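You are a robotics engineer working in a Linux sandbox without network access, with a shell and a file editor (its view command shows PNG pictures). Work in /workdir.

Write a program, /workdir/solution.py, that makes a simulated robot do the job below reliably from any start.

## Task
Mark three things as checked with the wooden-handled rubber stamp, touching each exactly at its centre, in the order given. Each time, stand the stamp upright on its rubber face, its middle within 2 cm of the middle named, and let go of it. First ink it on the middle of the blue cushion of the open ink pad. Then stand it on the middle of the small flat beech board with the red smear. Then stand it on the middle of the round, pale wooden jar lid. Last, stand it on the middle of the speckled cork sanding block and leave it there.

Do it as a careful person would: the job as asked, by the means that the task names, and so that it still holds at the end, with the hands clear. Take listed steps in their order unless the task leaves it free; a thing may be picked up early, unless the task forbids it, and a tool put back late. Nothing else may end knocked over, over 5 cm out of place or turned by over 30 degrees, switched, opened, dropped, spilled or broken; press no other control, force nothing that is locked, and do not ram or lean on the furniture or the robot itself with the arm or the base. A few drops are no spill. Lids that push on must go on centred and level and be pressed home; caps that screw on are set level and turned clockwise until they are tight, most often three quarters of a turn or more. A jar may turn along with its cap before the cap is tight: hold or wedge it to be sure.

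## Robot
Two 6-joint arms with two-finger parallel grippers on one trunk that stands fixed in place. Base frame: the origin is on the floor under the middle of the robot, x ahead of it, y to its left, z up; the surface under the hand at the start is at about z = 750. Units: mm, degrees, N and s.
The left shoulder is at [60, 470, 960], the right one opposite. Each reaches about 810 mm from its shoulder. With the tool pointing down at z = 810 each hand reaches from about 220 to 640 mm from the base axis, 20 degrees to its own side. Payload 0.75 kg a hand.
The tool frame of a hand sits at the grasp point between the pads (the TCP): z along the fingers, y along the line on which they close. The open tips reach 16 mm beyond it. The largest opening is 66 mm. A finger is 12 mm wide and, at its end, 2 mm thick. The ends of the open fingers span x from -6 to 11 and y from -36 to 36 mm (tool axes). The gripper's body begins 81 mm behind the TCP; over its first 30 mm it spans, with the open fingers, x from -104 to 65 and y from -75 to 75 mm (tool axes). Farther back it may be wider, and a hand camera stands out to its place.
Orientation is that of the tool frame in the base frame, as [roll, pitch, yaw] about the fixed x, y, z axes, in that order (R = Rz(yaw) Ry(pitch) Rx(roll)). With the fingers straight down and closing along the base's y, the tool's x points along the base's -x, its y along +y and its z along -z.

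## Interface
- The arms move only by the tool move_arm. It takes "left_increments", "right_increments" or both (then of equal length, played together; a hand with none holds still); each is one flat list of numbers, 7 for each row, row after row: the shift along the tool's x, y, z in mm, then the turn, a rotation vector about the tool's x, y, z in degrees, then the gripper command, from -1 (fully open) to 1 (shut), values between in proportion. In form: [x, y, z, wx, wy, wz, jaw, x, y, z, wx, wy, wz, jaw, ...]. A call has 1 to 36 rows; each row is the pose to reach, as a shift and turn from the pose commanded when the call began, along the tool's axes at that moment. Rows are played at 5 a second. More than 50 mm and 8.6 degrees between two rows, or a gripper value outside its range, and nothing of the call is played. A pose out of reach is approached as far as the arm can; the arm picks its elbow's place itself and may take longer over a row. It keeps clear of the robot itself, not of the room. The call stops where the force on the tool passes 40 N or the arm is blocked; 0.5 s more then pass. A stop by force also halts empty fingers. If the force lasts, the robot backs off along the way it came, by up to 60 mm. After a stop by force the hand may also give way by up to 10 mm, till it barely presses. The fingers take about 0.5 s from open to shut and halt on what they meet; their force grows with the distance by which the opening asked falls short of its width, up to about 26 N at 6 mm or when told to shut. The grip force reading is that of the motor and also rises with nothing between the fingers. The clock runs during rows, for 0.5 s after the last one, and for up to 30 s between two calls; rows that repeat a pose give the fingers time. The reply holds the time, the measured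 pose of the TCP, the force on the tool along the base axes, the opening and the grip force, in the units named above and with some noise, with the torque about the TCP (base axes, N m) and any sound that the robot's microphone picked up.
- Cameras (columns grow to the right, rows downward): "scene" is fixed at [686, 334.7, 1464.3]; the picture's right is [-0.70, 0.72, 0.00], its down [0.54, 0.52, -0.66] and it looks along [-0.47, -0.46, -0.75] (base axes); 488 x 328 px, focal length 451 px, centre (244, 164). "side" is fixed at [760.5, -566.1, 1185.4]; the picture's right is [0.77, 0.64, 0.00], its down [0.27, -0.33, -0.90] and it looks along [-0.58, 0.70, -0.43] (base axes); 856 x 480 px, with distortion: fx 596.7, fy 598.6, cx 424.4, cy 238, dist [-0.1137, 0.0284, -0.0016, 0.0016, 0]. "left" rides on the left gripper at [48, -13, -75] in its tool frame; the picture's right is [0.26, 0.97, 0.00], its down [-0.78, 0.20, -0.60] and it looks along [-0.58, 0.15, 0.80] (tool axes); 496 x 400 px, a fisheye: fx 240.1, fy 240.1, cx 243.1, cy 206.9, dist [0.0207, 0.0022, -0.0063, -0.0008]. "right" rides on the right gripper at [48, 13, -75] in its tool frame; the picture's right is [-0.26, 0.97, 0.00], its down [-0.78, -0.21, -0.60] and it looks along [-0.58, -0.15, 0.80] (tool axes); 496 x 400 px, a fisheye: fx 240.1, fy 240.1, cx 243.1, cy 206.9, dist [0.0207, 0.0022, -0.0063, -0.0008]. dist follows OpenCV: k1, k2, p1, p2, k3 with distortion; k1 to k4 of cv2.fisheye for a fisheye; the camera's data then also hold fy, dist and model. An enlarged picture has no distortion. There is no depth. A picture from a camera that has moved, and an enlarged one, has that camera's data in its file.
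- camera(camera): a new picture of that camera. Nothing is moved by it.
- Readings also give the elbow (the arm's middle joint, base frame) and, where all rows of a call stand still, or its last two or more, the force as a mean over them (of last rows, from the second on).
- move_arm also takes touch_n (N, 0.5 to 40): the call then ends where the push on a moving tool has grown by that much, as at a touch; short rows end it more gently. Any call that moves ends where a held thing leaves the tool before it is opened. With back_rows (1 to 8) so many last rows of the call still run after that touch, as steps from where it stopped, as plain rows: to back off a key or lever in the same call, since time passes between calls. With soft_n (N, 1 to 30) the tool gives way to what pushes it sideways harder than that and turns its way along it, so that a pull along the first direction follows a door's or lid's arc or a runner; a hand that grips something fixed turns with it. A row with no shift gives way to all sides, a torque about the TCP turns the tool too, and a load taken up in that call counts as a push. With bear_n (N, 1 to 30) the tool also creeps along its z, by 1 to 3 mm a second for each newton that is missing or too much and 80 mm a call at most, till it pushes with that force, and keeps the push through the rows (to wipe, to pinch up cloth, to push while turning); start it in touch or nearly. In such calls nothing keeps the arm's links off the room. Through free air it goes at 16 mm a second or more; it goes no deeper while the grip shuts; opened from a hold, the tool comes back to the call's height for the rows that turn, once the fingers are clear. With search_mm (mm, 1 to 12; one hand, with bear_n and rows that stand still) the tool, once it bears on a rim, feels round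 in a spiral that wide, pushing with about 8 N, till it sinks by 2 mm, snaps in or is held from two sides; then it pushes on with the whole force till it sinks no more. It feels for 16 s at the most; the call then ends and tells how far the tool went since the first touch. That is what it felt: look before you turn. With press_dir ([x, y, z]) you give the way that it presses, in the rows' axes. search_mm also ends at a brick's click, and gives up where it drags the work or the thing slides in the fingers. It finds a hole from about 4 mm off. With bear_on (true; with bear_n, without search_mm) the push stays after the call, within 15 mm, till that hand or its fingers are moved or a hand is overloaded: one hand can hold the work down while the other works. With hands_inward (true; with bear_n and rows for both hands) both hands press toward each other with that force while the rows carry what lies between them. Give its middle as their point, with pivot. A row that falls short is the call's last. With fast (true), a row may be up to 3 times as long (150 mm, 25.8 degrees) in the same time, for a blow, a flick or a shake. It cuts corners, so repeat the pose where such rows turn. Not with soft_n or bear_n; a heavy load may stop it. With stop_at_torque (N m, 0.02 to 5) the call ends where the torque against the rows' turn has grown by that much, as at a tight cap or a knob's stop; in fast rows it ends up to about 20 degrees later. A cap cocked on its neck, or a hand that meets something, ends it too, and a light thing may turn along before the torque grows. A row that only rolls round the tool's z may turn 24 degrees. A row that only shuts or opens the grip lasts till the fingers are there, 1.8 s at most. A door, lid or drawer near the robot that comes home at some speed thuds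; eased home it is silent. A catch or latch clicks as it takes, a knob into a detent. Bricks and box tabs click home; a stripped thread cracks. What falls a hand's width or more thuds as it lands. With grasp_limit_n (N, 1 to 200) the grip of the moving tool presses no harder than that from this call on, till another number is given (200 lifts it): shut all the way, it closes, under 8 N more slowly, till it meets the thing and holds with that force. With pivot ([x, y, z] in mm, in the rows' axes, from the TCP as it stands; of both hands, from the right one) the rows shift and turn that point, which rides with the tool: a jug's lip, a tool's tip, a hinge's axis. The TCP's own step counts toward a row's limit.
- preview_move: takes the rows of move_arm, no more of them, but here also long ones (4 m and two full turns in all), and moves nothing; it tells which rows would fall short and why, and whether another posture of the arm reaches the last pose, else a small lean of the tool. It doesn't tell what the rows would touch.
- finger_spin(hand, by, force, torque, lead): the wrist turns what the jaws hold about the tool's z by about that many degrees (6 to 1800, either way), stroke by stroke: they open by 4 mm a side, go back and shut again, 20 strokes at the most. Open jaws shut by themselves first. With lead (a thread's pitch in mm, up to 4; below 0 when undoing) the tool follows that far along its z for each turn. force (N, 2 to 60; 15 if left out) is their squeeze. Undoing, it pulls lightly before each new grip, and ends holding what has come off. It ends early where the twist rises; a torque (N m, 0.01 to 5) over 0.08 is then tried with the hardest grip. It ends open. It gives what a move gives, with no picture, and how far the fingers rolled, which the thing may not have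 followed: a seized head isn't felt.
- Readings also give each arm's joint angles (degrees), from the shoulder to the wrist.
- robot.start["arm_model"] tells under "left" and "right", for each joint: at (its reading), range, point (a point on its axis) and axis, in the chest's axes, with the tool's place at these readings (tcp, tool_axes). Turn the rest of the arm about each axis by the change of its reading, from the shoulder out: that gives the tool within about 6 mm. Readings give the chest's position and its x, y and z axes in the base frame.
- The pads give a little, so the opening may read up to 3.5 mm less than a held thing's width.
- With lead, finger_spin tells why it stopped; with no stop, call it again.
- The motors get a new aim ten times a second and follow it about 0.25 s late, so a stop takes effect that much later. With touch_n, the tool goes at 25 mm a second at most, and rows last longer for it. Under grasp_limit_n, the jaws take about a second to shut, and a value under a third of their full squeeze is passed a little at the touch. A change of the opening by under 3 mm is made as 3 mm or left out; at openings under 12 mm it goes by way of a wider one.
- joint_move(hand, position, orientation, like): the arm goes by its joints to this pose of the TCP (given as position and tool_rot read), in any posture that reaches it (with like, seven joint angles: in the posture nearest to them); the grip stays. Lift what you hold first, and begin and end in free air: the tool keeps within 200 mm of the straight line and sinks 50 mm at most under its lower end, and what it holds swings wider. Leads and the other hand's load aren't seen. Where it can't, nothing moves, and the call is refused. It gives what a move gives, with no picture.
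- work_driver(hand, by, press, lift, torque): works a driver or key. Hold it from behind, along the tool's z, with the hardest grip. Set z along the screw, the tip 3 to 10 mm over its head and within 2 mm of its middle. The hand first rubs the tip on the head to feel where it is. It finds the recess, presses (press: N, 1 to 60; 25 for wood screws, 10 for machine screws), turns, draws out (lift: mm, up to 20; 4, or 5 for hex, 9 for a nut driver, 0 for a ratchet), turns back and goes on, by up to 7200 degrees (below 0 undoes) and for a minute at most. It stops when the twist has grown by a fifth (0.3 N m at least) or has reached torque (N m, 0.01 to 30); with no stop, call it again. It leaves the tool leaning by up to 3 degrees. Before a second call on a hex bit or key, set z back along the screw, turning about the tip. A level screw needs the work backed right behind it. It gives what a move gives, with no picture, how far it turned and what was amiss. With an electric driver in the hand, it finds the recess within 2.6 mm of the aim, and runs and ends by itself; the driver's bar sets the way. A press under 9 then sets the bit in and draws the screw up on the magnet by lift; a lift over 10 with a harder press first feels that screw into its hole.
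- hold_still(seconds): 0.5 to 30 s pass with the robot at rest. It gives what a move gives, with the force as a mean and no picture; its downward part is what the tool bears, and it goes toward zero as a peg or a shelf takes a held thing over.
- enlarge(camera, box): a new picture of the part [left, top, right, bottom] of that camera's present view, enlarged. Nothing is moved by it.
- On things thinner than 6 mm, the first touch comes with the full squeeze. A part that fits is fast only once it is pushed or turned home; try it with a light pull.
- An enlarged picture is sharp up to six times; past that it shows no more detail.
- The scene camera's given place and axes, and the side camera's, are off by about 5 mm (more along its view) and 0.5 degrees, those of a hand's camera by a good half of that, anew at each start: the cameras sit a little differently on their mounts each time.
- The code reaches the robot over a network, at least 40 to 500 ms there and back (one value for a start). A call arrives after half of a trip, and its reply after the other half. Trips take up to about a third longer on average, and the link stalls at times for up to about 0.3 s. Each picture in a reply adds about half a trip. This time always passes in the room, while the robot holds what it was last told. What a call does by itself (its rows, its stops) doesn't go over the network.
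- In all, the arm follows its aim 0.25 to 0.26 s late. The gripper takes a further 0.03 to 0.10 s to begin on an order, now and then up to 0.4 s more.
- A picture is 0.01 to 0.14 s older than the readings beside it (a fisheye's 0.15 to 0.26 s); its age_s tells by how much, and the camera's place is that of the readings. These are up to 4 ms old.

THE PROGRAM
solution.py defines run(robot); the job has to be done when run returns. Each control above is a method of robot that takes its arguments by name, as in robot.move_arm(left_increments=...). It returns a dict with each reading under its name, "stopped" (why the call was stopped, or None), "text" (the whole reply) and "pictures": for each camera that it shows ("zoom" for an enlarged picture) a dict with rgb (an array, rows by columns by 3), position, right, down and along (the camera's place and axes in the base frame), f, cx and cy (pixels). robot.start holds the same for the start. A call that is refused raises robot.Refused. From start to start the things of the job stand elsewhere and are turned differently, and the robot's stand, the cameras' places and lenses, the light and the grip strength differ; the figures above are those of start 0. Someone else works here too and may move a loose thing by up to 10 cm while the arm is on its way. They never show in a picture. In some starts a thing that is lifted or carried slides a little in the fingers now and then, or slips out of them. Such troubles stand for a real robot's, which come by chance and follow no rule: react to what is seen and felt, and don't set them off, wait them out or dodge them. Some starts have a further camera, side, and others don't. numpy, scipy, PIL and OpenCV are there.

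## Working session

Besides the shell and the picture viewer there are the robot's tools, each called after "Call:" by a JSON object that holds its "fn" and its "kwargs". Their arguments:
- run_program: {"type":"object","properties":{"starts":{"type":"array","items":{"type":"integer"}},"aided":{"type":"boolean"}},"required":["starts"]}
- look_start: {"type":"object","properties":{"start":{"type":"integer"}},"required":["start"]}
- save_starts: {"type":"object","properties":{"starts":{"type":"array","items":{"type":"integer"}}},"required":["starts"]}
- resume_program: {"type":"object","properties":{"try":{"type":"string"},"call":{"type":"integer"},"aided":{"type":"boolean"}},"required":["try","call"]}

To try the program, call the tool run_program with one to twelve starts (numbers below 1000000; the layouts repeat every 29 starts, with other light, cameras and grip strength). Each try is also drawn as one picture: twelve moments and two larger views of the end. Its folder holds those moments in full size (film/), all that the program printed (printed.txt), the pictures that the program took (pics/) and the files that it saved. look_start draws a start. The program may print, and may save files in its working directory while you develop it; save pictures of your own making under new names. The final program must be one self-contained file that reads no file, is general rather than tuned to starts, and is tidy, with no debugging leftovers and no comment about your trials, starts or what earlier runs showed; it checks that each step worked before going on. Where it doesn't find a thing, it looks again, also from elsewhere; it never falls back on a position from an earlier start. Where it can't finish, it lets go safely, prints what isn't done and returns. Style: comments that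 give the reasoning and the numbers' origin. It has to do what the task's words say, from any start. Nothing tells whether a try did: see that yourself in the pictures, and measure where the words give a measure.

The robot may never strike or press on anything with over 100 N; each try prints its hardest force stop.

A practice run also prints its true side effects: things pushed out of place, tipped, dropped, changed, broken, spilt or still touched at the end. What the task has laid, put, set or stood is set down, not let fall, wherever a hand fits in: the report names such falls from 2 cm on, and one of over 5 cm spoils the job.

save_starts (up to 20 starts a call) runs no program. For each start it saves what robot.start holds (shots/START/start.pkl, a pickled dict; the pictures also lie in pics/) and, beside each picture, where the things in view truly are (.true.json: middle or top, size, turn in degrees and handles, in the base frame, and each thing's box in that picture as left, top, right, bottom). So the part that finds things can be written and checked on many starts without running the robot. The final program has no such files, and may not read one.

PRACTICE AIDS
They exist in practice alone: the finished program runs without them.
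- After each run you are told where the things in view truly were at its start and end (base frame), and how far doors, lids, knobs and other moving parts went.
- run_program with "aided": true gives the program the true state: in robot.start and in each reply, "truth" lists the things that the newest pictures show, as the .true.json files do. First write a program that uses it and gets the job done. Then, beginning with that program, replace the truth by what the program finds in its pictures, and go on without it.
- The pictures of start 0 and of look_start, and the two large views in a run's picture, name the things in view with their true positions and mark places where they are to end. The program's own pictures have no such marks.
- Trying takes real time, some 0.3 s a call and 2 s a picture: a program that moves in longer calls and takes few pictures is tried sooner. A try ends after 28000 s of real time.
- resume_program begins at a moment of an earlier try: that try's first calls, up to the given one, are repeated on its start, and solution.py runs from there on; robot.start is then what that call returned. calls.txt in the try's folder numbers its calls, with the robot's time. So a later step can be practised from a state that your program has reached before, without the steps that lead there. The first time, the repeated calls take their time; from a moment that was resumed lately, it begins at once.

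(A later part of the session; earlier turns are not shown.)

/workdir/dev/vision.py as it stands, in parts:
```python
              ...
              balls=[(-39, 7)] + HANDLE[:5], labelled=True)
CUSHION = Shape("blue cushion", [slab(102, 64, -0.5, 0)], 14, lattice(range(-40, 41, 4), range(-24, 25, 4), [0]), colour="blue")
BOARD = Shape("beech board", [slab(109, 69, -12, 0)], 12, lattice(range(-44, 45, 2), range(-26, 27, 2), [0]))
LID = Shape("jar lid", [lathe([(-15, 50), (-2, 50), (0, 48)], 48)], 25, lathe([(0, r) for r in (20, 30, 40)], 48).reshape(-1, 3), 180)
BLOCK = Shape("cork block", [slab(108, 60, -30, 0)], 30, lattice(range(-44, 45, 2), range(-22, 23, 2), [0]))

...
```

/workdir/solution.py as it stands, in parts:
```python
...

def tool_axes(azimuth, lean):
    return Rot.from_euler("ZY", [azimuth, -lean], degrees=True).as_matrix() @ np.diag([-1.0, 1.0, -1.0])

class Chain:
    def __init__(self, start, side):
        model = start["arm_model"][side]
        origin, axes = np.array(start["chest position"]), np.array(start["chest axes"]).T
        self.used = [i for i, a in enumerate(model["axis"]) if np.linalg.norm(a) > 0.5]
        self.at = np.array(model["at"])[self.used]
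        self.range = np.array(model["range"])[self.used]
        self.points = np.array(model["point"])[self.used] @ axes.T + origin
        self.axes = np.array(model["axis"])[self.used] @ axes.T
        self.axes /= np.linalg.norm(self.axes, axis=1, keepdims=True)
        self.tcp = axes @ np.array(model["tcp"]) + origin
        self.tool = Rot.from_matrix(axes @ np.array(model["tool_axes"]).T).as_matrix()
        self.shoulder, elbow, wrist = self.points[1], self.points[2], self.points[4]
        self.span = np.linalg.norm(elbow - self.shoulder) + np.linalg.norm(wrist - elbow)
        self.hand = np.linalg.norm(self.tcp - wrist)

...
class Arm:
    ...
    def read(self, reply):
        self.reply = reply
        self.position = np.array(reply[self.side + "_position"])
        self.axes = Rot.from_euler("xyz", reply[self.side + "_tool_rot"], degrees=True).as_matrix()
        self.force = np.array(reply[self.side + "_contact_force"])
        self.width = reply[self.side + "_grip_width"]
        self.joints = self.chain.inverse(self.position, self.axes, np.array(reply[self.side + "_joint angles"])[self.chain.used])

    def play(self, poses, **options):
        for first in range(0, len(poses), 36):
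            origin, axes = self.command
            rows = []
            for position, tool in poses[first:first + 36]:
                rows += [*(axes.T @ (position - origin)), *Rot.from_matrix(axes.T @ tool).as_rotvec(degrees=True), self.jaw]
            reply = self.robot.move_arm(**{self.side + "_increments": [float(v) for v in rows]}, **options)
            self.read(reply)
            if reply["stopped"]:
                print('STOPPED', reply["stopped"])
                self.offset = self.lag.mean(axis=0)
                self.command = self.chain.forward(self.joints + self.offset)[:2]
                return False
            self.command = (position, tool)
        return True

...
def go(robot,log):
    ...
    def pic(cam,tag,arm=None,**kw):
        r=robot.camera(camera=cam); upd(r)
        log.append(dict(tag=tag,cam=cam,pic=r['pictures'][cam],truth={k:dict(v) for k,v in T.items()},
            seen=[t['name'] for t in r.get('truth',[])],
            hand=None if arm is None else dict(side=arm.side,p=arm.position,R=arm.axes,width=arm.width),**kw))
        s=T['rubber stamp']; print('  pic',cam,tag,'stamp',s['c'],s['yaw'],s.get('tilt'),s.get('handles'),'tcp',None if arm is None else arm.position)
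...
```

```bash
cd /workdir/dev; cat > main.py <<'EOF'
import cv2
import numpy as np
from scipy.spatial.transform import Rotation as Rot

UP = np.array([0.0, 0.0, 1.0])
LEVEL = np.eye(3)
TABLE = 750.0
BENCH = np.array([[190.0, -390.0], [690.0, 390.0]])
OPEN, SHUT = -1.0, 1.0


class Setback(Exception):
    pass


def unit(v):
    return v / np.maximum(np.linalg.norm(v, axis=-1, keepdims=True), 1e-9)


def ramp(value, zero, one):
    return np.clip((value - zero) / (one - zero), 0.0, 1.0)


def wrap(angle, period):
    return (angle + period / 2) % period - period / 2


def turn(vector):
    return Rot.from_rotvec(vector, degrees=True).as_matrix()


def lattice(*ticks):
    return np.stack(np.meshgrid(*ticks, indexing="ij"), axis=-1).reshape(-1, len(ticks))


def slab(length, width, low, high):
    corners = np.array([[1, 1], [-1, 1], [-1, -1], [1, -1]]) * [length / 2, width / 2]
    return np.array([[[x, y, z] for x, y in corners] for z in (low, high)])


def lathe(profile, sides):
    angles = np.arange(sides) * 2 * np.pi / sides
    return np.array([[[r * np.cos(a), r * np.sin(a), z] for a in angles] for z, r in profile])


class Shape:
    def __init__(self, name, parts, height, face, yaw_step=10, colour="wood", balls=(), labelled=False):
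        self.name, self.parts, self.height, self.face = name, parts, height, face
        self.yaw_step, self.colour, self.balls = yaw_step, colour, balls
        pieces = []
        for rings in parts:
            around, rise = np.roll(rings, -1, axis=1) - rings, rings[1:] - rings[:-1]
            sides = unit(np.cross(around[:-1], rise))
            if labelled and rings is parts[0]:
                sides[0, ::2] = unit(0.05 * sides[0, ::2] - UP)
            cap = np.broadcast_to(UP, sides[:1].shape)
            faces = np.concatenate([-cap, sides, cap])
            for edges in (rings, around, faces[:-1], faces[1:]), (rings[:-1], rise, np.roll(sides, 1, axis=1), sides):
                for begin, run, one, other in zip(*(e.reshape(-1, 3) for e in edges)):
                    count = int(np.ceil(np.linalg.norm(run) / 7))
                    pieces += [(begin + run * (i + 0.5) / count, run / count, one, other) for i in range(count)]
        self.edges = np.array(pieces).transpose(1, 0, 2)

    def outline(self, eye):
        points, runs, one, other = self.edges
        sight = unit(points - eye)
        rim = (sight * one).sum(1) * (sight * other).sum(1) < 0
        points, across = points[rim], np.cross(sight[rim], runs[rim])
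        normals = unit(across) * np.sign((across * (one + other)[rim]).sum(1))[:, None]
        lengths = np.linalg.norm(across, axis=1)
        keep, beside = lengths > 0.7, points + 1.5 * normals - eye
        for z, radius in self.balls:
            depth = unit(beside) @ (z * UP - eye)
            keep &= (((z * UP - eye) ** 2).sum() - depth ** 2 > radius ** 2) | (depth > np.linalg.norm(beside, axis=1))
        return points[keep], normals[keep], lengths[keep]


KNOB = 61.0
HANDLE = [(z - KNOB, r) for z, r in ((26, 7), (34, 7), (44, 10), (53, 14), (60, 15.5), (67, 14), (73, 9.5), (77, 3))]
STAMP = Shape("stamp", [slab(61, 28, 3.5 - KNOB, 17 - KNOB), lathe(HANDLE, 16)], KNOB,
              np.r_[lattice([-6, 0, 6], [-6, 0, 6], [-8, 2]), lattice([-22, -15, 15, 22], [-5, 0, 5], [18 - KNOB])], 15,
              balls=[(-39, 7)] + HANDLE[:5], labelled=True)
CUSHION = Shape("blue cushion", [slab(102, 64, -0.5, 0)], 14, lattice(range(-40, 41, 4), range(-24, 25, 4), [0]), colour="blue")
BOARD = Shape("beech board", [slab(109, 69, -12, 0)], 12, lattice(range(-44, 45, 2), range(-26, 27, 2), [0]))
LID = Shape("jar lid", [lathe([(-15, 50), (-2, 50), (0, 48)], 48)], 25, lathe([(0, r) for r in (20, 30, 40)], 48).reshape(-1, 3), 180)
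BLOCK = Shape("cork block", [slab(108, 60, -30, 0)], 30, lattice(range(-44, 45, 2), range(-22, 23, 2), [0]))
TARGETS = [CUSHION, BOARD, LID, BLOCK]
YAW_SLACK = {CUSHION: 10, BOARD: np.inf, LID: np.inf, BLOCK: 60}


class Thing:
    def __init__(self, shape, position, axes, slack=(0.5, 0.3)):
        self.shape, self.position, self.axes, self.slack = shape, np.array(position, float), axes, slack
        self.score = self.seen = 0.0

    @property
    def yaw(self):
        return np.degrees(np.arctan2(self.axes[1, 0], self.axes[0, 0]))

    @property
    def foot(self):
        return self.place(-self.shape.height * UP)

    def place(self, points):
        return points @ self.axes.T + self.position

    def outline(self, view):
        points, normals, lengths = self.shape.outline((view.eye - self.position) @ self.axes)
        return self.place(points), normals @ self.axes.T, lengths


class View:
    def __init__(self, picture, arm=None):
        self.picture = picture
        self.given = np.array(picture["position"]), np.array([picture[k] for k in ("right", "down", "along")])
        self.pivot, self.read_axes = (arm.position, arm.axes) if arm else (self.given[0], LEVEL)
        self.doubt = np.array([3.0, 3.0, 4.0] if arm else [0.5, 0.5, 5.0])
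        self.correct(np.zeros(3))
        rgb = cv2.GaussianBlur(picture["rgb"].astype(np.float32), (0, 0), 0.8)
        high, low = rgb.max(axis=2), rgb.min(axis=2)
        grey = rgb[(high > 70) & (high < 250) & (low > 0.82 * high)]
        if len(grey) > 500:
            rgb = np.where((low > 245)[..., None], rgb, rgb / np.median(grey / grey.mean(axis=1, keepdims=True), axis=0))
        red, green, blue = cv2.split(rgb)
        warm = (red - blue) / (red + blue + 20)
        self.yellow = (2 * green - red - blue) / (red + green + blue + 30)
        light = np.log(rgb.mean(axis=2) + 15)
        self.maps = {"wood": ramp(warm, 0.03, 0.33), "blue": ramp(-warm, 0.05, 0.45)}
        self.features = cv2.medianBlur(cv2.merge([light / 0.15, warm / 0.08, self.yellow / 0.025]), 5)
        self.fine = cv2.GaussianBlur(light, (0, 0), 0.7) - cv2.GaussianBlur(light, (0, 0), 2)
        self.rough = cv2.medianBlur(np.abs(self.fine), 5)
        self.tan = (ramp(warm, 0.04, 0.15) * ramp(warm, 0.48, 0.4) * ramp(self.yellow, -0.06, -0.03)
                    * np.maximum(ramp(self.yellow, 0.05, 0.03), high > 245))
        self.open = np.ones(high.shape, np.uint8)
        if picture.get("model") == "fisheye":
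            rows, columns = np.indices(high.shape)
            self.open[np.hypot(columns - picture["cx"], rows - picture["cy"]) > picture["f"]] = 0
        if arm:
            for side in (-1, 1):
                rings = [lattice(xs, side * (arm.width / 2 + np.array([0, thick])), [z]) @ arm.axes.T + arm.position
                         for z, xs, thick in ((16, (-6, 7), 3), (-40, (-20, 24), 27), (-70, (-25, 32), 45))]
                for a, b in zip(rings, rings[1:]):
                    self.open &= 1 - self.cover(np.linspace(a, b, 8), 5)
            self.correct(arm.sag * UP)

    def correct(self, error):
        self.error = np.array(error, float)
        tilt = turn([error[0], error[1], 0])
        self.tcp, self.tool = self.pivot + error[2] * UP, tilt @ self.read_axes
        self.eye, self.axes = self.tcp + tilt @ (self.given[0] - self.pivot), self.given[1] @ tilt.T

    def pixel(self, point):
        return np.linalg.norm(point - self.eye) / self.picture["f"]

    def project(self, points):
        p = self.picture
        x, y, z = np.moveaxis((points - self.eye) @ self.axes.T, -1, 0)
        if p.get("model") == "fisheye":
            radius = np.hypot(x, y) + 1e-9
            angle = np.arctan2(radius, z)
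            scale = angle * np.polyval([*p["dist"][::-1], 1], np.minimum(angle * angle, 2)) / radius
        else:
            scale = 1 / np.maximum(z, 0.01)
            if "dist" in p:
                scale = scale * np.polyval([p["dist"][1], p["dist"][0], 1], np.minimum((x * x + y * y) * scale ** 2, 1))
        return np.stack([p["cx"] + p["f"] * x * scale, p["cy"] + p.get("fy", p["f"]) * y * scale], axis=-1)

    def cover(self, points, margin):
        mask = np.zeros_like(self.open)
        pixels = self.project(points.reshape(-1, 3))
        pixels = pixels[np.abs(pixels).max(axis=1) < 10000]
        if len(pixels):
            hull = cv2.convexHull(pixels.astype(np.int32))
            cv2.fillConvexPoly(mask, hull, 1)
            cv2.polylines(mask, [hull], True, 1, 2 * margin)
        return mask

    def clear_of(self, stamp):
        mask = self.open.copy()
        if stamp:
            for part in STAMP.parts:
                mask &= 1 - self.cover(stamp.place(part), 4)
        return mask


def sample(image, pixels):
    flat = np.ascontiguousarray(pixels.reshape(-1, pixels.shape[-2], 2), np.float32)
    how = cv2.INTER_NEAREST if image.dtype == np.uint8 else cv2.INTER_LINEAR
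    return cv2.remap(image, flat, None, how).reshape(pixels.shape[:-1] + image.shape[2:])


def edge(view, shape, mask, points, steps):
    inner, outer = view.project(points - steps), view.project(points + steps)
    inside, outside = sample(view.maps[shape.colour], inner), sample(view.maps[shape.colour], outer)
    drop = np.maximum(inside - outside, 0)
    sure = ramp(drop / (inside + 0.2), 0.15, 0.5)
    if shape is STAMP:
        middle, aside = (inner + outer) / 2, (outer - inner)[..., ::-1] * [0.5, -0.5]
        across, along = (((sample(view.features, a) - sample(view.features, b)) ** 2).sum(axis=-1)
                         for a, b in ((inner, outer), (middle - aside, middle + aside)))
        line = ramp(inside, 0.15, 0.4) * across / (across + 6 * along + 0.06)
        drop, sure = np.maximum(drop, 0.5 * line * np.tanh(np.sqrt(across))), np.maximum(sure, line)
    return drop, sure, sample(mask, inner) * sample(mask, outer)


def grade(view, thing, mask, reach, shifts=np.zeros((1, 3))):
    points, normals, lengths = thing.outline(view)
    _, sure, seen = edge(view, thing.shape, mask, points + shifts[:, None], reach * normals)
    share = seen @ lengths / lengths.sum()
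    score = (sure * seen) @ lengths / lengths.sum() / np.maximum(share, 0.75 if thing.shape is STAMP else 0.42)
    if thing.shape is STAMP:
        pixels = view.project(thing.place(STAMP.face) + shifts[:, None])
        grain = 0.011 * max(1.0, view.pixel(thing.position) / 0.8)
        seen = sample(mask, pixels)
        plain = sample(view.tan, pixels) * ramp(sample(view.rough, pixels), 2 * grain, grain)
        score = score * ramp((plain * seen).sum(axis=1) / np.maximum(seen.sum(axis=1), len(STAMP.face) / 2), 0.0, 0.85)
    return score, share


def surface(view, thing, mask):
    if thing.shape is STAMP:
        return 1.0
    points = thing.place(thing.shape.face)
    points = points[sample(mask, view.project(points)[None])[0] > 0]
    if len(points) < 0.08 * len(thing.shape.face):
        return 0.0
    pixels = view.project(points)[None]
    coloured = ramp(np.mean(sample(view.maps[thing.shape.colour], pixels) > 0.15), 0.6, 0.9)
    rough, yellow = np.median(sample(view.rough, pixels)), sample(view.yellow, pixels)
    if thing.shape is CUSHION:
        return coloured * ramp(rough, 0.03, 0.02)
    if thing.shape is LID:
        return coloured * ramp(rough, 0.015, 0.01) * ramp(np.median(yellow), 0.0, 0.025)
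    lengthwise = unit(view.project(points + thing.axes[:, 0]) - pixels)
    along, across = (np.median(np.abs(sample(view.fine, pixels + step) - sample(view.fine, pixels - step))) + 1e-6
                     for step in (lengthwise, lengthwise[..., ::-1] * [1, -1]))
    smear = np.mean(yellow < np.median(yellow) - 0.03)
    if thing.shape is BOARD:
        hidden = 1 - len(points) / len(BOARD.face)
        return coloured * ramp(along / across, 0.6, 0.4) * ramp(smear + 0.2 * hidden, 0.0, 0.06)
    return coloured * ramp(abs(np.log(along / across)), 0.9, 0.6) * ramp(rough, 0.005, 0.009) * ramp(smear, 0.1, 0.04)


def search(view, model, mask, radius):
    shape = model.shape
    pitch, tile, reach = (3.0, 12, 2.5) if shape is STAMP else (5.0, 10, 5.0)
    ticks = pitch * np.arange(-(radius // pitch), radius // pitch + 1)
    grid = (model.position + lattice(ticks, ticks, [0])).reshape(len(ticks), -1, 3)
    pixels = view.project(grid)
    likely = (sample(cv2.blur(view.maps[shape.colour], (9, 9)), pixels) > 0.25) | (sample(view.open - mask, pixels) > 0)
    likely &= np.all((grid[..., :2] > BENCH[0]) & (grid[..., :2] < BENCH[1]), axis=-1)
    scores, yaws = np.zeros(likely.shape), np.zeros(likely.shape)
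    for i, j in lattice(*[range(0, len(ticks), tile)] * 2):
        rows, columns = np.nonzero(likely[i:i + tile, j:j + tile])
        if len(rows):
            at = rows + i, columns + j
            middle = grid[at].mean(axis=0)
            for yaw in np.arange(0, 180 if model.axes[2, 2] > 0.99 else 360, shape.yaw_step):
                score, _ = grade(view, Thing(shape, middle, turn(yaw * UP) @ model.axes), mask, reach, grid[at] - middle)
                yaws[at] = np.where(score > scores[at], yaw, yaws[at])
                scores[at] = np.maximum(score, scores[at])
    found = []
    while len(found) < 4 and scores.max() > 0.25:
        at = np.unravel_index(scores.argmax(), scores.shape)
        found.append(Thing(shape, grid[at], turn(yaws[at] * UP) @ model.axes, model.slack))
        scores[np.linalg.norm(grid - grid[at], axis=2) < 4 * pitch] = 0
    return found


def fit(view, things, masks):
    first, prior = [(t.position, t.axes) for t in things], view.error
    doubt = np.concatenate([view.doubt, [0.5]] + [[30, 30, t.slack[0], t.slack[1], t.slack[1], 20] for t in things])
    state = np.zeros(len(doubt))
    for span in (9, 7, 5, 4, 3, 2.5, 2, 2):
        normal, right = np.diag(doubt ** -2.0), -state / doubt ** 2
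        offsets = np.linspace(-span, span, 25)
        for k, (thing, mask) in enumerate(zip(things, masks)):
            points, normals, lengths = thing.outline(view)
            pixel = view.pixel(thing.position)
            reach = max(1.0, 1.5 * pixel)
            line = points[:, None] + (offsets + state[3] * pixel)[:, None] * normals[:, None]
            drop, sure, seen = edge(view, thing.shape, mask, line, reach * normals[:, None])
            pull = (drop * seen) ** 3 * np.exp(-0.5 * (offsets / span) ** 2)
            pull *= np.abs(offsets - offsets[pull.argmax(axis=1), None]) <= 1.5 * reach
            miss = pull @ offsets / (pull.sum(axis=1) + 1e-9)
            weights = lengths / 7 * (sure * seen).max(axis=1) * seen[:, 12] / ((1 + (2 * miss / span) ** 2) * (1 + pixel)) ** 2
            slopes = np.zeros((len(points), len(state)))
            slopes[:, :2] = -np.radians(np.cross(points - view.tcp, normals))[:, :2]
            slopes[:, 2], slopes[:, 3] = -normals[:, 2], pixel
            slopes[:, 4 + 6 * k:10 + 6 * k] = np.c_[normals, np.radians(np.cross(points - thing.position, normals))]
            normal += slopes.T @ (weights[:, None] * slopes)
            right += slopes.T @ (weights * miss)
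        state += np.linalg.solve(normal, right)
        view.correct(prior + state[:3])
        for thing, (position, axes), change in zip(things, first, state[4:].reshape(-1, 6)):
            thing.position, thing.axes = position + change[:3], turn(change[3:]) @ axes
    for thing, mask in zip(things, masks):
        (score,), (thing.seen,) = grade(view, thing, mask, max(1.3, 2 * view.pixel(thing.position)))
        thing.score = score * surface(view, thing, mask)


def matches(view, model, radius, stamp=None):
    mask, before, found = view.clear_of(stamp), view.error, []
    for thing in search(view, model, mask, radius):
        fit(view, [thing], [mask])
        found.append((thing, view.error))
        view.correct(before)
    return sorted(found, key=lambda match: -match[0].score)


def locate(view, model, radius, stamp=None):
    for thing, error in matches(view, model, radius, stamp)[:1]:
        if thing.score > (0.48 if model.shape is STAMP else 0.65):
            view.correct(error)
            return thing
    return None


def tool_axes(azimuth, lean):
    return Rot.from_euler("ZY", [azimuth, -lean], degrees=True).as_matrix() @ np.diag([-1.0, 1.0, -1.0])


def pointing(azimuth, lean):
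    azimuth, lean = np.broadcast_arrays(np.radians(azimuth), np.radians(lean))
    return np.stack([np.cos(azimuth) * np.sin(lean), np.sin(azimuth) * np.sin(lean), -np.cos(lean)], axis=-1)


class Chain:
    def __init__(self, start, side):
        model = start["arm_model"][side]
        origin, axes = np.array(start["chest position"]), np.array(start["chest axes"]).T
        self.used = [i for i, a in enumerate(model["axis"]) if np.linalg.norm(a) > 0.5]
        self.at = np.array(model["at"])[self.used]
        self.points = np.array(model["point"])[self.used] @ axes.T + origin
        self.axes = unit(np.array(model["axis"])[self.used] @ axes.T)
        self.tcp = axes @ np.array(model["tcp"]) + origin
        self.tool = Rot.from_matrix(axes @ np.array(model["tool_axes"]).T).as_matrix()
        self.shoulder, elbow, wrist = self.points[1], self.points[2], self.points[4]
        self.span = np.linalg.norm(elbow - self.shoulder) + np.linalg.norm(wrist - elbow)
        self.hand = np.linalg.norm(self.tcp - wrist)

    def forward(self, joints):
        rotation, shift, points, axes = LEVEL, np.zeros(3), [], []
        for step, point, axis in zip(turn(self.axes * (joints - self.at)[:, None]), self.points, self.axes):
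            points.append(rotation @ point + shift)
            axes.append(rotation @ axis)
            shift = shift + rotation @ (point - step @ point)
            rotation = rotation @ step
        tcp, axes = rotation @ self.tcp + shift, np.array(axes)
        return tcp, rotation @ self.tool, np.vstack([np.cross(axes, tcp - np.array(points)).T, axes.T])

    def inverse(self, position, axes, guess):
        joints = np.array(guess, float)
        for _ in range(25):
            tcp, tool, jacobian = self.forward(joints)
            error = np.r_[position - tcp, Rot.from_matrix(axes @ tool.T).as_rotvec()]
            step = np.degrees(np.linalg.lstsq(jacobian, error, rcond=None)[0])
            joints += step / max(1.0, np.abs(step).max() / 15)
            if np.abs(step).max() < 0.005:
                return joints
        return None

    def bearing(self, position):
        return np.degrees(np.arctan2(*(position - self.shoulder)[1::-1]))

    def awkwardness(self, position, azimuth, lean):
        x, y, z = np.moveaxis(position - self.hand * pointing(azimuth, lean) - self.shoulder, -1, 0)
        stretch = np.sqrt(x * x + y * y + z * z) / self.span
        slope = np.arctan2(z, np.hypot(x, y)) - np.arccos(np.minimum(stretch, 1))
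        swing, lean = np.radians(azimuth) - np.arctan2(y, x), np.radians(lean)
        under = np.sin(lean) * np.cos(swing) * np.sin(slope) + np.cos(lean) * np.cos(slope)
        aside = np.sin(lean) * np.sin(swing)
        bend = np.degrees(np.arcsin(np.minimum(np.hypot(under, aside), 1)))
        roll = np.degrees(np.abs(np.arctan2(aside, under)))

        def over(value, free, step):
            return (np.maximum(value - free, 0) / step) ** 2

        return (over(stretch, 0.87, 0.04) + over(stretch, 0.96, 0.002) + over(-stretch, -0.42, 0.03) + over(-bend, -30, 5)
                + over(roll, 70, 15) + (np.degrees(swing) / 90) ** 2 + over(np.abs(azimuth), 80, 10))

    def plan(self, source, goal, twist, slack, leans=None, firsts=None):
        swings = np.arange(-90, 91, 5.0)
        lean, first, last = lattice(np.arange(0, 61, 5.0) if leans is None else leans,
                                    self.bearing(source) + swings if firsts is None else firsts, self.bearing(goal) + swings).T
        way = [self.awkwardness(source + s * (goal - source) + 25 * UP, first + s * (last - first), lean) for s in np.linspace(0, 1, 5)]
        approach = self.awkwardness(source - 100 * pointing(first, lean), first, lean)
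        cost = (np.max(way + [approach], axis=0) + 0.5 * (way[0] + way[-1]) + (lean / 22) ** 2
                + (wrap(last - first - twist, 180) / slack) ** 2)
        best = cost.argmin()
        return cost[best], lean[best], first[best], last[best]


class Arm:
    def __init__(self, robot, side):
        self.robot, self.side = robot, side
        self.chain = Chain(robot.start, side)
        self.home = np.array([340.0, 380.0 * np.sign(self.chain.shoulder[1]), 1000.0])
        self.read(robot.start)
        self.command = self.position, self.axes
        self.jaw, self.sag = OPEN, 0.0
        self.lag, self.lead = np.zeros((2, 6)), np.zeros(6)
        self.note_attitude()

    def read(self, reply):
        self.position = np.array(reply[self.side + "_position"])
        self.axes = Rot.from_euler("xyz", reply[self.side + "_tool_rot"], degrees=True).as_matrix()
        self.width = reply[self.side + "_grip_width"]
        angles = np.array(reply[self.side + "_joint angles"])[self.chain.used]
        joints = self.chain.inverse(self.position, self.axes, angles)
        self.joints = angles if joints is None else joints

    def note_attitude(self):
        self.azimuth = np.degrees(np.arctan2(-self.axes[0, 1], self.axes[1, 1]))
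        self.lean = np.degrees(np.arctan2(self.axes[:, 2] @ pointing(self.azimuth, 90), -self.axes[2, 2]))

    def play(self, poses):
        path = [self.command]
        for position, axes in poses:
            begin, before = path[-1]
            spin = Rot.from_matrix(axes @ before.T).as_rotvec(degrees=True)
            count = int(max(np.linalg.norm(position - begin) / 45, np.linalg.norm(spin) / 8)) + 1
            path += [(begin + (position - begin) * k / count, turn(spin * k / count) @ before) for k in range(1, count + 1)]
        for first in range(1, len(path), 36):
            (origin, frame), part = path[first - 1], path[first:first + 36]
            rows = [[*((position - origin) @ frame), *Rot.from_matrix(frame.T @ axes).as_rotvec(degrees=True), self.jaw] for position, axes in part]
            reply = self.robot.move_arm(**{self.side + "_increments": np.ravel(rows).tolist()})
            self.read(reply)
            self.command = part[-1]
            if reply["stopped"]:
                self.lead = self.lag.mean(axis=0)
                self.command = self.chain.forward(self.joints + self.lead)[:2]
                self.note_attitude()
                raise Setback(f"the {self.side} arm was stopped: {reply['stopped']}")

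    def move(self, position, azimuth=None, lean=None, step=20.0, learn=True):
        begin = np.r_[self.position, self.azimuth, self.lean]
        end = np.r_[position, self.azimuth if azimuth is None else azimuth, self.lean if lean is None else lean]
        count = int(max(np.linalg.norm((end - begin)[:3]) / step, np.linalg.norm((end - begin)[3:]) / 5)) + 1
        joints = anchor = self.joints
        way, lead, poses = np.zeros(6), self.lead, []
        for pose in np.linspace(begin, end, count + 1)[1:]:
            joints = self.chain.inverse(pose[:3], tool_axes(*pose[3:]), joints)
            if joints is None:
                raise Setback(f"the {self.side} arm can't reach {np.round(pose[:3])}")
            moving = np.abs(joints - anchor) > 0.08
            way, anchor = np.where(moving, np.sign(joints - anchor), way), np.where(moving, joints, anchor)
            lead = np.where(way > 0, self.lag[1], np.where(way < 0, self.lag[0], lead))
            poses.append(self.chain.forward(joints + lead)[:2])
        before = self.joints
        self.azimuth, self.lean, self.lead = end[3], end[4], lead
        self.play(poses + poses[-1:])
        if learn:
            for j in np.flatnonzero((way != 0) & (np.maximum(np.abs(self.joints - before), np.abs(self.joints - joints)) > 0.15)):
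                self.lag[int(way[j] > 0), j] = joints[j] + lead[j] - self.joints[j]

    def settle(self, position, azimuth=None, lean=None, step=20.0, tolerance=2.0):
        for _ in range(4):
            self.move(position, azimuth, lean, step)
            if np.linalg.norm(self.position - position) < tolerance:
                break

    def grip(self, jaw):
        self.jaw = jaw
        self.play([self.command] * 3)

    def rise(self, height):
        if self.position[2] < height - 10:
            climb = height - self.position[2]
            self.move(self.position + climb * (UP - 0.3 * pointing(self.chain.bearing(self.position), 90)), step=25)

    def park(self):
        if np.linalg.norm(self.position - self.home) > 50:
            self.rise(940)
            self.move(self.home, 0, 0, step=35)

    def look_at(self, spot):
        azimuth, lean = lattice(self.chain.bearing(spot) + np.arange(-40, 41, 10.0), np.arange(0, 46, 5.0)).T
        places = spot - 220 * pointing(azimuth, lean)
        best = (self.chain.awkwardness(places, azimuth, lean) + (lean / 22) ** 2).argmin()
        self.rise(920)
        self.move(places[best], azimuth[best], lean[best], step=35)

    def touch_down(self, gap):
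        floor = self.position[2] - gap
        if gap > 9:
            self.move(self.position - (gap - 8) * UP, step=5, learn=False)
        stalls = 0
        for _ in range(20):
            height, (position, axes) = self.position[2], self.command
            self.play([(position - 3 * UP, axes)] * 2)
            stalls = stalls + 1 if height - self.position[2] < 0.7 else 0
            if stalls >= (1 if height < floor + 3 else 2):
                return True
            if self.position[2] < floor - 9:
                break
        return False

    @property
    def holding(self):
        return self.jaw == SHUT and 18 < self.width < 36


LOOKS = [("left", 390, 150), ("right", 390, -130), ("left", 380, 0), ("scene",), ("side",), ("right", 380, 20), ("left", 520, 60),
         ("right", 520, -100), ("left", 300, 150), ("right", 300, -150), ("left", 430, 280), ("right", 430, -280)]
DEPTH = 4.0


class Job:
    def __init__(self, robot):
        self.robot = robot
        self.arms = {side: Arm(robot, side) for side in ("left", "right")}
        self.fixed = [camera for camera in ("scene", "side") if camera in robot.start["pictures"]]
        self.known = {}
        self.arm = self.arms["left"]
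        self.hold = self.source = None

    def use(self, arm):
        for other in self.arms.values():
            if other is not arm:
                other.park()
        self.arm = arm

    def view(self, camera):
        return View(self.robot.camera(camera=camera)["pictures"][camera], self.arms.get(camera))

    def close_up(self, camera, view, spot):
        size = np.array(view.open.shape[::-1])
        half = np.minimum(0.275 / view.pixel(spot), 0.5) * size
        middle = np.clip(view.project(spot), half, size - half)
        box = np.round(np.r_[middle - half, middle + half]).astype(int).tolist()
        return View(self.robot.enlarge(camera=camera, box=box)["pictures"]["zoom"], self.arms.get(camera))

    def carried(self, view):
        return Thing(STAMP, view.tcp + view.tool @ self.hold[0], view.tool @ self.hold[1], (8, 8))

    def rests(self, shape):
        rests = [(Thing(shape, np.r_[BENCH.mean(axis=0), TABLE + shape.height], LEVEL), 390)]
        if shape is STAMP and self.source is not None:
            rests += [(Thing(STAMP, self.known[s].position + KNOB * UP, LEVEL), 70) for s in TARGETS if s in self.known]
        return rests

    def scan(self, camera, shapes):
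        view = self.view(camera)

        def blocker(picture):
            return self.carried(picture) if self.hold and camera == self.arm.side else None

        for shape in shapes:
            hints = [thing for model, radius in self.rests(shape) for thing, _ in matches(view, model, radius, blocker(view))
                     if thing.score > (0.4 if shape is STAMP else 0.6) and (camera in self.fixed or view.pixel(thing.position) < 1.9)]
            for hint in sorted(hints, key=lambda thing: -thing.score)[:3]:
                close = self.close_up(camera, view, hint.position)
                thing = locate(close, hint, 30, blocker(close))
                if thing and thing.score * min(1, thing.seen / 0.7) > (0.55 if shape is STAMP else 0.75):
                    self.known[shape] = thing
                    break

    def find(self, shapes):
        for camera, *spot in LOOKS:
            missing = [shape for shape in shapes if shape not in self.known]
            if not missing:
                return
            if spot:
                self.use(self.arms[camera])
                self.arm.look_at(np.r_[spot, TABLE])
                self.scan(camera, missing)
            elif camera in self.fixed:
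                self.use(None)
                self.scan(camera, missing)
        missing = [shape.name for shape in shapes if shape not in self.known]
        if missing:
            raise Setback("can't find the " + " or the ".join(missing))

    def plan(self, arm, shape, **fixed):
        stamp, target = self.known[STAMP], self.known[shape]
        return arm.chain.plan(stamp.position, target.position + KNOB * UP, target.yaw - stamp.yaw, YAW_SLACK[shape], **fixed)

    def spot_stamp(self, radius):
        view = self.view(self.arm.side)
        stamp = locate(view, self.known.pop(STAMP), radius)
        if not stamp:
            self.arm.move(self.arm.position - 60 * self.arm.axes[:, 2])
            self.scan(self.arm.side, [STAMP])
            raise Setback("the stamp isn't where it was")
        self.known[STAMP], self.arm.sag = stamp, view.error[2]
        return view, stamp

    def approach(self, shape):
        for _ in range(3):
            plans = {arm: self.plan(arm, shape) for arm in self.arms.values()}
            arm = min(plans, key=lambda a: plans[a][0] + (a is not self.arm))
            _, lean, azimuth, _ = plans[arm]
            self.use(arm)
            knob, goal = self.known[STAMP].position, self.known[shape].position
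            arm.rise(knob[2] + 80)
            arm.settle(knob - 100 * pointing(azimuth, lean), azimuth, lean, step=30, tolerance=6)
            view, stamp = self.spot_stamp(45)
            error = view.error
            target = locate(view, self.known[shape], 50, stamp)
            view.correct(error)
            if target and target.seen > 0.7 and view.pixel(target.position) < 1.5:
                self.known[shape] = target
            if self.plan(arm, shape, leans=[lean], firsts=[azimuth])[0] < self.plan(arm, shape)[0] + 2.5:
                break
        return view, stamp

    def pick(self, shape):
        view, stamp = self.approach(shape)
        arm = self.arm
        for distance in (50, -DEPTH, -DEPTH):
            shift = stamp.position - view.tcp - distance * view.tool[:, 2]
            if np.linalg.norm(shift) > 3.5:
                arm.settle(arm.position + shift, step=12)
                view, stamp = self.spot_stamp(15)
        knob = (stamp.position - view.tcp) @ view.tool
        self.source = stamp
        self.hold = knob * [1, 0, 1], view.tool.T @ stamp.axes
        arm.grip(SHUT)
        self.check_grip()

    def check_grip(self):
        if not self.arm.holding:
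            raise Setback("the stamp isn't in the fingers")

    def look_in_hand(self):
        self.check_grip()
        view = self.view(self.arm.side)
        error, tries = view.error, []
        for swing, slide in [(0, 0)] + list(lattice([0, -15, 15, -30, 30, -45, 45], [0, 8])):
            stamp = self.carried(view)
            stamp.position, stamp.axes = stamp.position - slide * UP, turn(swing * view.tool[:, 1]) @ stamp.axes
            fit(view, [stamp], [view.open])
            tries.append((stamp.score, ((stamp.position - view.tcp) @ view.tool, view.tool.T @ stamp.axes)))
            view.correct(error)
            if stamp.score > 0.62:
                break
        score, hold = max(tries, key=lambda t: t[0])
        if score > 0.45:
            self.hold = hold
        return view, self.carried(view)

    def travel(self, spot, azimuth=None):
        arm = self.arm
        azimuth = arm.azimuth if azimuth is None else azimuth
        reach = self.hold[0] - KNOB * self.hold[1][:, 2]
        foot = arm.position + arm.sag * UP + arm.axes @ reach
        way = np.linspace(foot, spot, 20)
        tops = [self.known[s].position[2] for s in TARGETS if s in self.known
                and np.linalg.norm((way - self.known[s].position)[:, :2], axis=1).min() < 125]
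        height = max(tops + [TABLE + 16]) + 18
        if foot[2] < height - 4:
            arm.settle(arm.position + (height - foot[2]) * UP, step=12, tolerance=4)
        arm.settle(np.r_[spot[:2], height - arm.sag] - tool_axes(azimuth, arm.lean) @ reach, azimuth, tolerance=8)
        self.check_grip()

    def aim(self, shape):
        arm = self.arm
        for look in range(6):
            view, stamp = self.look_in_hand()
            target = locate(view, self.known[shape], 45, stamp)
            if not target:
                return None
            stamp = self.carried(view)
            fit(view, [stamp, target], [view.open, view.clear_of(stamp)])
            self.known[shape], arm.sag = target, view.error[2]
            shift = target.position - stamp.foot
            miss, gap = np.linalg.norm(shift[:2]), -shift[2]
            swing = np.degrees(np.arcsin(stamp.axes[:, 2] @ pointing(arm.azimuth, 90)))
            if abs(swing) > 9 and look < 3:
                arm.settle(arm.position + max(0, 22 - gap) * UP, lean=arm.lean + swing)
            elif miss < 3 + look and gap < 21:
                return gap
            else:
                arm.settle(arm.position + shift + (14 if miss < 15 else max(gap, 14)) * UP, step=12)
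        raise Setback(f"the stamp won't line up with the {shape.name}")

    def seek(self, shape):
        last = self.known.pop(shape).position
        ahead, aside = pointing(self.arm.azimuth, 90), pointing(self.arm.azimuth + 90, 90)
        for back, left in (0, 0), (60, 80), (60, -80), (150, 0):
            if back:
                self.travel(last - back * ahead + left * aside)
            for camera in [self.arm.side] + self.fixed:
                self.scan(camera, [shape])
                if shape in self.known:
                    return

    def deliver(self, shape):
        arm = self.arm
        for _ in range(4):
            if shape not in self.known:
                break
            self.known[STAMP] = Thing(STAMP, arm.position, arm.axes @ self.hold[1])
            azimuth = self.plan(arm, shape, leans=[arm.lean], firsts=[arm.azimuth])[3]
            if arm.chain.awkwardness(self.known[shape].position + KNOB * UP, azimuth, arm.lean) > 25:
                break
            self.travel(self.known[shape].position, azimuth)
            gap = self.aim(shape)
            if gap is None:
                self.seek(shape)
            elif arm.touch_down(gap):
                self.check_grip()
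                self.let_go(self.known[shape].position)
                return
        self.put_back()
        raise Setback(f"couldn't bring the stamp to the {shape.name} with this grip")

    def let_go(self, spot):
        arm = self.arm
        self.hold, self.known[STAMP] = None, Thing(STAMP, spot + KNOB * UP, LEVEL)
        arm.grip(OPEN)
        arm.move(arm.position - 65 * arm.axes[:, 2], step=15, learn=False)

    def put_back(self):
        arm = self.arm
        azimuth = arm.chain.plan(arm.position, self.source.position, 0, np.inf, [arm.lean], [arm.azimuth])[3]
        self.travel(self.source.foot, azimuth)
        gap = (arm.position + arm.axes @ (self.hold[0] - KNOB * self.hold[1][:, 2]))[2] + arm.sag - self.source.foot[2]
        if not arm.touch_down(gap):
            arm.touch_down(arm.position[2] - TABLE - KNOB)
        self.let_go(self.source.foot)

    def check(self, shape):
        arm = self.arm
        for back in (0, 50):
            if back:
                arm.move(arm.position - back * arm.axes[:, 2] + 20 * UP)
            view = self.view(arm.side)
            stamp = locate(view, self.known[STAMP], 30)
            target = stamp and locate(view, self.known[shape], 40, stamp)
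            if target:
                fit(view, [stamp, target], [view.open, view.clear_of(stamp)])
                self.known.update({STAMP: stamp, shape: target})
                miss = np.linalg.norm((stamp.foot - target.position)[:2])
                if miss > 14:
                    raise Setback(f"the stamp stands {miss:.0f} mm off the middle of the {shape.name}")
                return miss
        del self.known[shape if stamp else STAMP]
        raise Setback(f"can't see the stamp standing on the {shape.name}")

    def stamp(self, shape):
        for _ in range(8):
            try:
                if self.hold and not self.arm.holding:
                    self.hold = None
                    self.known.pop(STAMP, None)
                    self.arm.grip(OPEN)
                    self.arm.rise(920)
                    self.scan(self.arm.side, [STAMP])
                if not self.hold:
                    self.find([STAMP, shape] if self.source else [STAMP] + TARGETS)
                    self.pick(shape)
                self.deliver(shape)
                print(f"The stamp stands on the {shape.name}, {self.check(shape):.0f} mm from its middle.")
                return True
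            except Setback as reason:
                print(f"Trying again: {reason}.")
        return False

    def finish(self):
        if self.hold and self.arm.holding:
            self.put_back()
        self.use(None)


def run(robot):
    job = Job(robot)
    to_do = list(TARGETS)
    while to_do and job.stamp(to_do[0]):
        to_do.pop(0)
    try:
        job.finish()
    except Setback as reason:
        print(f"The hands may not be clear: {reason}.")
    if to_do:
        print("Not done: standing the stamp on the " + ", the ".join(shape.name for shape in to_do) + ".")
EOF
cat > hook.py <<'EOF'


# ---- development logging ----
import pickle as _pk, traceback as _tb, time as _time
_f=open('trace.txt','w'); _p=print; _LOG=[]; _T={}; _now=[0]
np.set_printoptions(precision=1,suppress=True,linewidth=200)
def _t(*a): _p('%.0fs'%_now[0],*a,file=_f,flush=True)
def print(*a):
    _t('>>',*a)
    if not str(a[0]).startswith('The stamp stands'): _p(*a)
_NAMES={'ink pad':CUSHION,'beech base board':BOARD,'lid':LID,'sanding block':BLOCK,'rubber stamp':STAMP}
def _upd(r):
    _now[0]=r.get('time_s',_now[0])
    for t in r.get('truth',[]) or []:
        if t['name'] not in _NAMES or (t['name']=='ink pad' and 'top' not in t): continue
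        c=np.array(t.get('top',t.get('centre')))
        if t['name'] in _T and t['name']!='rubber stamp' and np.linalg.norm(_T[t['name']]['c']-c)>3: print('TRUTH MOVED',t['name'],_T[t['name']]['c'],c)
        _T[t['name']]=dict(t,c=c)
def _true(shape):
    for n,s in _NAMES.items():
        if s is shape and n in _T:
            t=_T[n]; return np.array(t['handles'][0]) if s is STAMP else np.r_[t['c'][:2],TABLE+s.height]
class _Robot:
    def __init__(s,r): s.r=r; s.start=r.start; s.Refused=r.Refused; _upd(r.start)
    def __getattr__(s,n):
        def call(**k):
            r=getattr(s.r,n)(**k); _upd(r)
            if r.get('stopped'): _t('STOP',r['text'][:600])
            return r
        return call
_vi=View.__init__
def _view(self,picture,arm=None):
    _vi(self,picture,arm)
    self.log=dict(pic=picture,hand=arm and dict(side=arm.side,p=arm.position,R=arm.axes,width=arm.width,sag=arm.sag),truth={k:dict(v) for k,v in _T.items()},
        tag='/'.join(f.name for f in _tb.extract_stack()[-5:-1] if f.name not in('view','stamp','_run','run','w')),found=[],time=_now[0])
    _LOG.append(self.log); _t('VIEW',len(_LOG)-1,self.log['tag'],arm and (arm.side,arm.position,round(arm.azimuth),round(arm.lean),arm.width))
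View.__init__=_view
def _note(kind,view,t):
    tr=_true(t.shape)
    view.log['found'].append((kind,t.shape.name,t.position,t.axes,view.error,t.score))
    _t('   ',kind,t.shape.name,t.position,'yaw %.0f score %.2f seen %.2f'%(t.yaw,t.score,t.seen),'cam',view.error,'' if tr is None else 'err %s'%(t.position-tr))
_loc=locate
def locate(view,model,radius,stamp=None):
    t=_loc(view,model,radius,stamp)
    if t: _note('locate',view,t)
    else: _t('    NOT FOUND',model.shape.name,model.position,[(round(float(m.score),2),round(float(m.seen),2)) for m,_ in matches(view,model,radius,stamp)]); view.log['found'].append(('miss',model.shape.name,model.position,model.axes,view.error,0))
    return t
_fit=fit
def fit(view,things,masks):
    _fit(view,things,masks)
    if len(things)==2:
        for t in things: _note('joint',view,t)
        _t('    foot-target',things[0].foot-things[1].position,'up',things[0].axes[:,2]*57.3)
def _wrap(cls,name,after):
    f=getattr(cls,name)
    def w(self,*a,**k):
        r=f(self,*a,**k); after(self,r,*a); return r
    setattr(cls,name,w)
_wrap(Arm,'settle',lambda s,r,p,*a:_t('  settle',np.round(p),s.position-p))
_wrap(Arm,'touch_down',lambda s,r,gap:_t('  touch',r,'gap %.1f'%gap,s.position))
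_wrap(Arm,'grip',lambda s,r,j:_t('  grip',j,s.width))
_wrap(Job,'look_in_hand',lambda s,r:_t('  hold',s.hold[0],(s.hold[1][:,2])*57.3))
def _placed(s,r,shape):
    if 'rubber stamp' in _T: print('TRUE',shape.name,(_true(STAMP)-_true(shape))[:2],'seen %.0f'%r)
_wrap(Job,'check',_placed)
_run=run
def run(robot):
    try: _run(_Robot(robot))
    finally: _pk.dump(_LOG,open('log.pkl','wb'))
EOF
cat > /workdir/dev/build.sh <<'EOF'
cd /workdir; cat dev/main.py dev/hook.py > solution.py; python3 -m py_compile solution.py && rm -rf __pycache__
EOF
sh build.sh
```

```text
(no output)
```

Call:
{"fn": "run_program", "kwargs": {"starts": [19,20], "aided": true}}

```text
start 19: the program ran to its end; ended at 299 s after 288 calls; force stops 0; side effects: none; picture: runs/009_start19/film.png
truly, at the start (base frame, mm): rubber stamp middle [368.0, 44.0, 789.0], turned -90.0 degrees; ink pad top [412.0, 234.0, 764.0], turned 172.0 degrees; beech base board middle [524.0, 25.0, 756.0], turned 117.0 degrees; lid middle [480.0, -110.0, 763.0], turned -90.0 degrees; sanding block middle [344.0, -58.0, 765.0], turned -148.0 degrees; ink pad middle [407.0, 198.0, 758.0], turned 172.0 degrees; long steel bolt middle [482.0, 260.0, 753.0], turned 50.0 degrees; large brass pulley middle [510.0, 190.0, 756.0], turned -82.0 degrees; large brass pulley middle [555.0, 130.0, 756.0], turned -104.0 degrees; wooden sorting tray middle [400.0, 430.0, 763.0], turned -90.0 degrees; windmill sails middle [679.0, 180.0, 959.0], turned to -0.0 degrees (shut 0.0, open 360.0); sponge middle [370.0, -350.0, 766.0]; long steel bolt middle [338.0, 455.0, 757.0], turned -70.0 degrees; green five-hole strip middle [605.0, 80.0, 750.0], turned -102.0 degrees; kitchen scale tare button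 middle [624.0, -125.0, 769.0], slid to -0.0 (shut 0.0, open 2.0); green five-hole strip middle [424.0, 519.0, 754.0], turned -82.0 degrees
truly, at the end (base frame, mm): rubber stamp middle [346.0, -55.0, 819.0], turned -123.0 degrees; ink pad top [412.0, 234.0, 764.0], turned 172.0 degrees; beech base board middle [524.0, 25.0, 756.0], turned 117.0 degrees; lid middle [480.0, -110.0, 763.0], turned -90.0 degrees; sanding block middle [344.0, -58.0, 765.0], turned -148.0 degrees; sponge middle [370.0, -350.0, 766.0]; wooden sorting tray middle [400.0, 430.0, 763.0], turned -90.0 degrees; cleaning cloth middle [403.0, -504.0, 751.0], its own corners [[304.0, -411.0, 751.0], [308.0, -598.0, 751.0], [496.0, -595.0, 751.0], [492.0, -408.0, 751.0]], 100% lying open; square brass nut middle [335.0, 536.0, 755.0], turned -40.0 degrees; green five-hole strip middle [424.0, 519.0, 754.0], turned -82.0 degrees; ink pad middle [407.0, 198.0, 758.0], turned 172.0 degrees; red five-hole strip middle [452.0, 520.0, 754.0], turned -96.0 degrees; long steel bolt middle [482.0, 260.0, 753.0], turned 50.0 degrees; pick-up magnet middle [550.0, 490.0, 764.0], turned -90.0 degrees; oil dish middle [590.0, -400.0, 773.0], turned -90.0 degrees; large brass pulley middle [510.0, 190.0, 756.0], turned -82.0 degrees
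truly, parts that move: windmill sails turns from 0 (shut) to 360 (open) degrees: -0 at the start, -0 to -0 on the way, -0 at the end; kitchen scale tare button slides from 0 (shut) to 2 (open) mm: -0 at the start, -0 to -0 on the way, -0 at the end; winding key turns from 0 (shut) to 360 (open) degrees: 0 at the start, 0 to 0 on the way, 0 at the end; spray bottle trigger turns from 0 (shut) to 20 (open) degrees: -0 at the start, -0 to -0 on the way, -0 at the end; brake lever turns from 0 (shut) to 30 (open) degrees: -0 at the start, -0 to -0 on the way, -0 at the end
Trying again: the stamp isn't where it was.
TRUE blue cushion [ 1. -2.] seen 3
Trying again: couldn't bring the stamp to the beech board with this grip.
Trying again: couldn't bring the stamp to the beech board with this grip.
Trying again: couldn't bring the stamp to the beech board with this grip.
TRUE beech board [4. 0.] seen 4
TRUE jar lid [3. 0.] seen 1
TRUE cork block [2. 3.] seen 4

start 20: the program ran to its end; ended at 174 s after 122 calls; force stops 0; side effects: none; picture: runs/009_start20/film.png
truly, at the start (base frame, mm): rubber stamp middle [438.0, -20.0, 789.0], turned -90.0 degrees; ink pad top [403.0, 64.0, 764.0], turned 5.0 degrees; beech base board middle [536.0, -21.0, 756.0], turned -108.0 degrees; lid middle [530.0, -160.0, 763.0], turned -90.0 degrees; sanding block middle [371.0, -128.0, 765.0], turned 10.0 degrees; ink pad middle [400.0, 100.0, 758.0], turned 5.0 degrees; long steel bolt middle [532.0, 210.0, 753.0], turned 50.0 degrees; large brass pulley middle [560.0, 140.0, 756.0], turned -82.0 degrees; large brass pulley middle [605.0, 80.0, 756.0], turned -104.0 degrees; sponge middle [420.0, -400.0, 766.0]; wooden sorting tray middle [450.0, 380.0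, 763.0], turned -90.0 degrees; windmill sails middle [729.0, 130.0, 959.0], turned to -0.0 degrees (shut 0.0, open 360.0); long steel bolt middle [388.0, 405.0, 757.0], turned -70.0 degrees; green five-hole strip middle [655.0, 30.0, 750.0], turned -102.0 degrees; kitchen scale tare button middle [674.0, -175.0, 769.0], slid to -0.0 (shut 0.0, open 2.0); green five-hole strip middle [474.0, 469.0, 754.0], turned -82.0 degrees
truly, at the end (base frame, mm): rubber stamp middle [374.0, -123.0, 819.0], turned 2.0 degrees; ink pad top [404.0, 64.0, 764.0], turned 5.0 degrees; beech base board middle [536.0, -21.0, 756.0], turned -108.0 degrees; lid middle [530.0, -160.0, 763.0], turned -90.0 degrees; sanding block middle [371.0, -128.0, 765.0], turned 10.0 degrees; sponge middle [420.0, -400.0, 766.0]; wooden sorting tray middle [450.0, 380.0, 763.0], turned -90.0 degrees; red five-hole strip middle [502.0, 470.0, 754.0], turned -96.0 degrees; cleaning cloth middle [453.0, -554.0, 751.0], its own corners [[354.0, -461.0, 751.0], [358.0, -648.0, 751.0], [546.0, -645.0, 751.0], [542.0, -458.0, 751.0]], 100% lying open; long steel bolt middle [532.0, 210.0, 753.0], turned 50.0 degrees; green triangular bracket middle [505.0, 568.0, 756.0], turned -55.0 degrees; pick-up magnet middle [600.0, 440.0, 764.0], turned -90.0 degrees; oil dish middle [640.0, -450.0, 773.0], turned -90.0 degrees; ink pad middle [400.0, 100.0, 758.0], turned 5.0 degrees; large brass pulley middle [560.0, 140.0, 756.0], turned -82.0 degrees; cardboard divider middle [344.0, 746.0, 792.0], turned 156.0 degrees
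truly, parts that move: windmill sails turns from 0 (shut) to 360 (open) degrees: -0 at the start, -0 to -0 on the way, -0 at the end; kitchen scale tare button slides from 0 (shut) to 2 (open) mm: -0 at the start, -0 to -0 on the way, -0 at the end; winding key turns from 0 (shut) to 360 (open) degrees: 0 at the start, 0 to 0 on the way, 0 at the end; brake lever turns from 0 (shut) to 30 (open) degrees: -0 at the start, -0 to -0 on the way, -0 at the end; spray bottle trigger turns from 0 (shut) to 20 (open) degrees: -0 at the start, -0 to -0 on the way, -0 at the end
Trying again: the stamp isn't where it was.
TRUE blue cushion [6. 4.] seen 9
TRUE beech board [7. 2.] seen 5
TRUE jar lid [0. 4.] seen 4
TRUE cork block [3. 5.] seen 5
```

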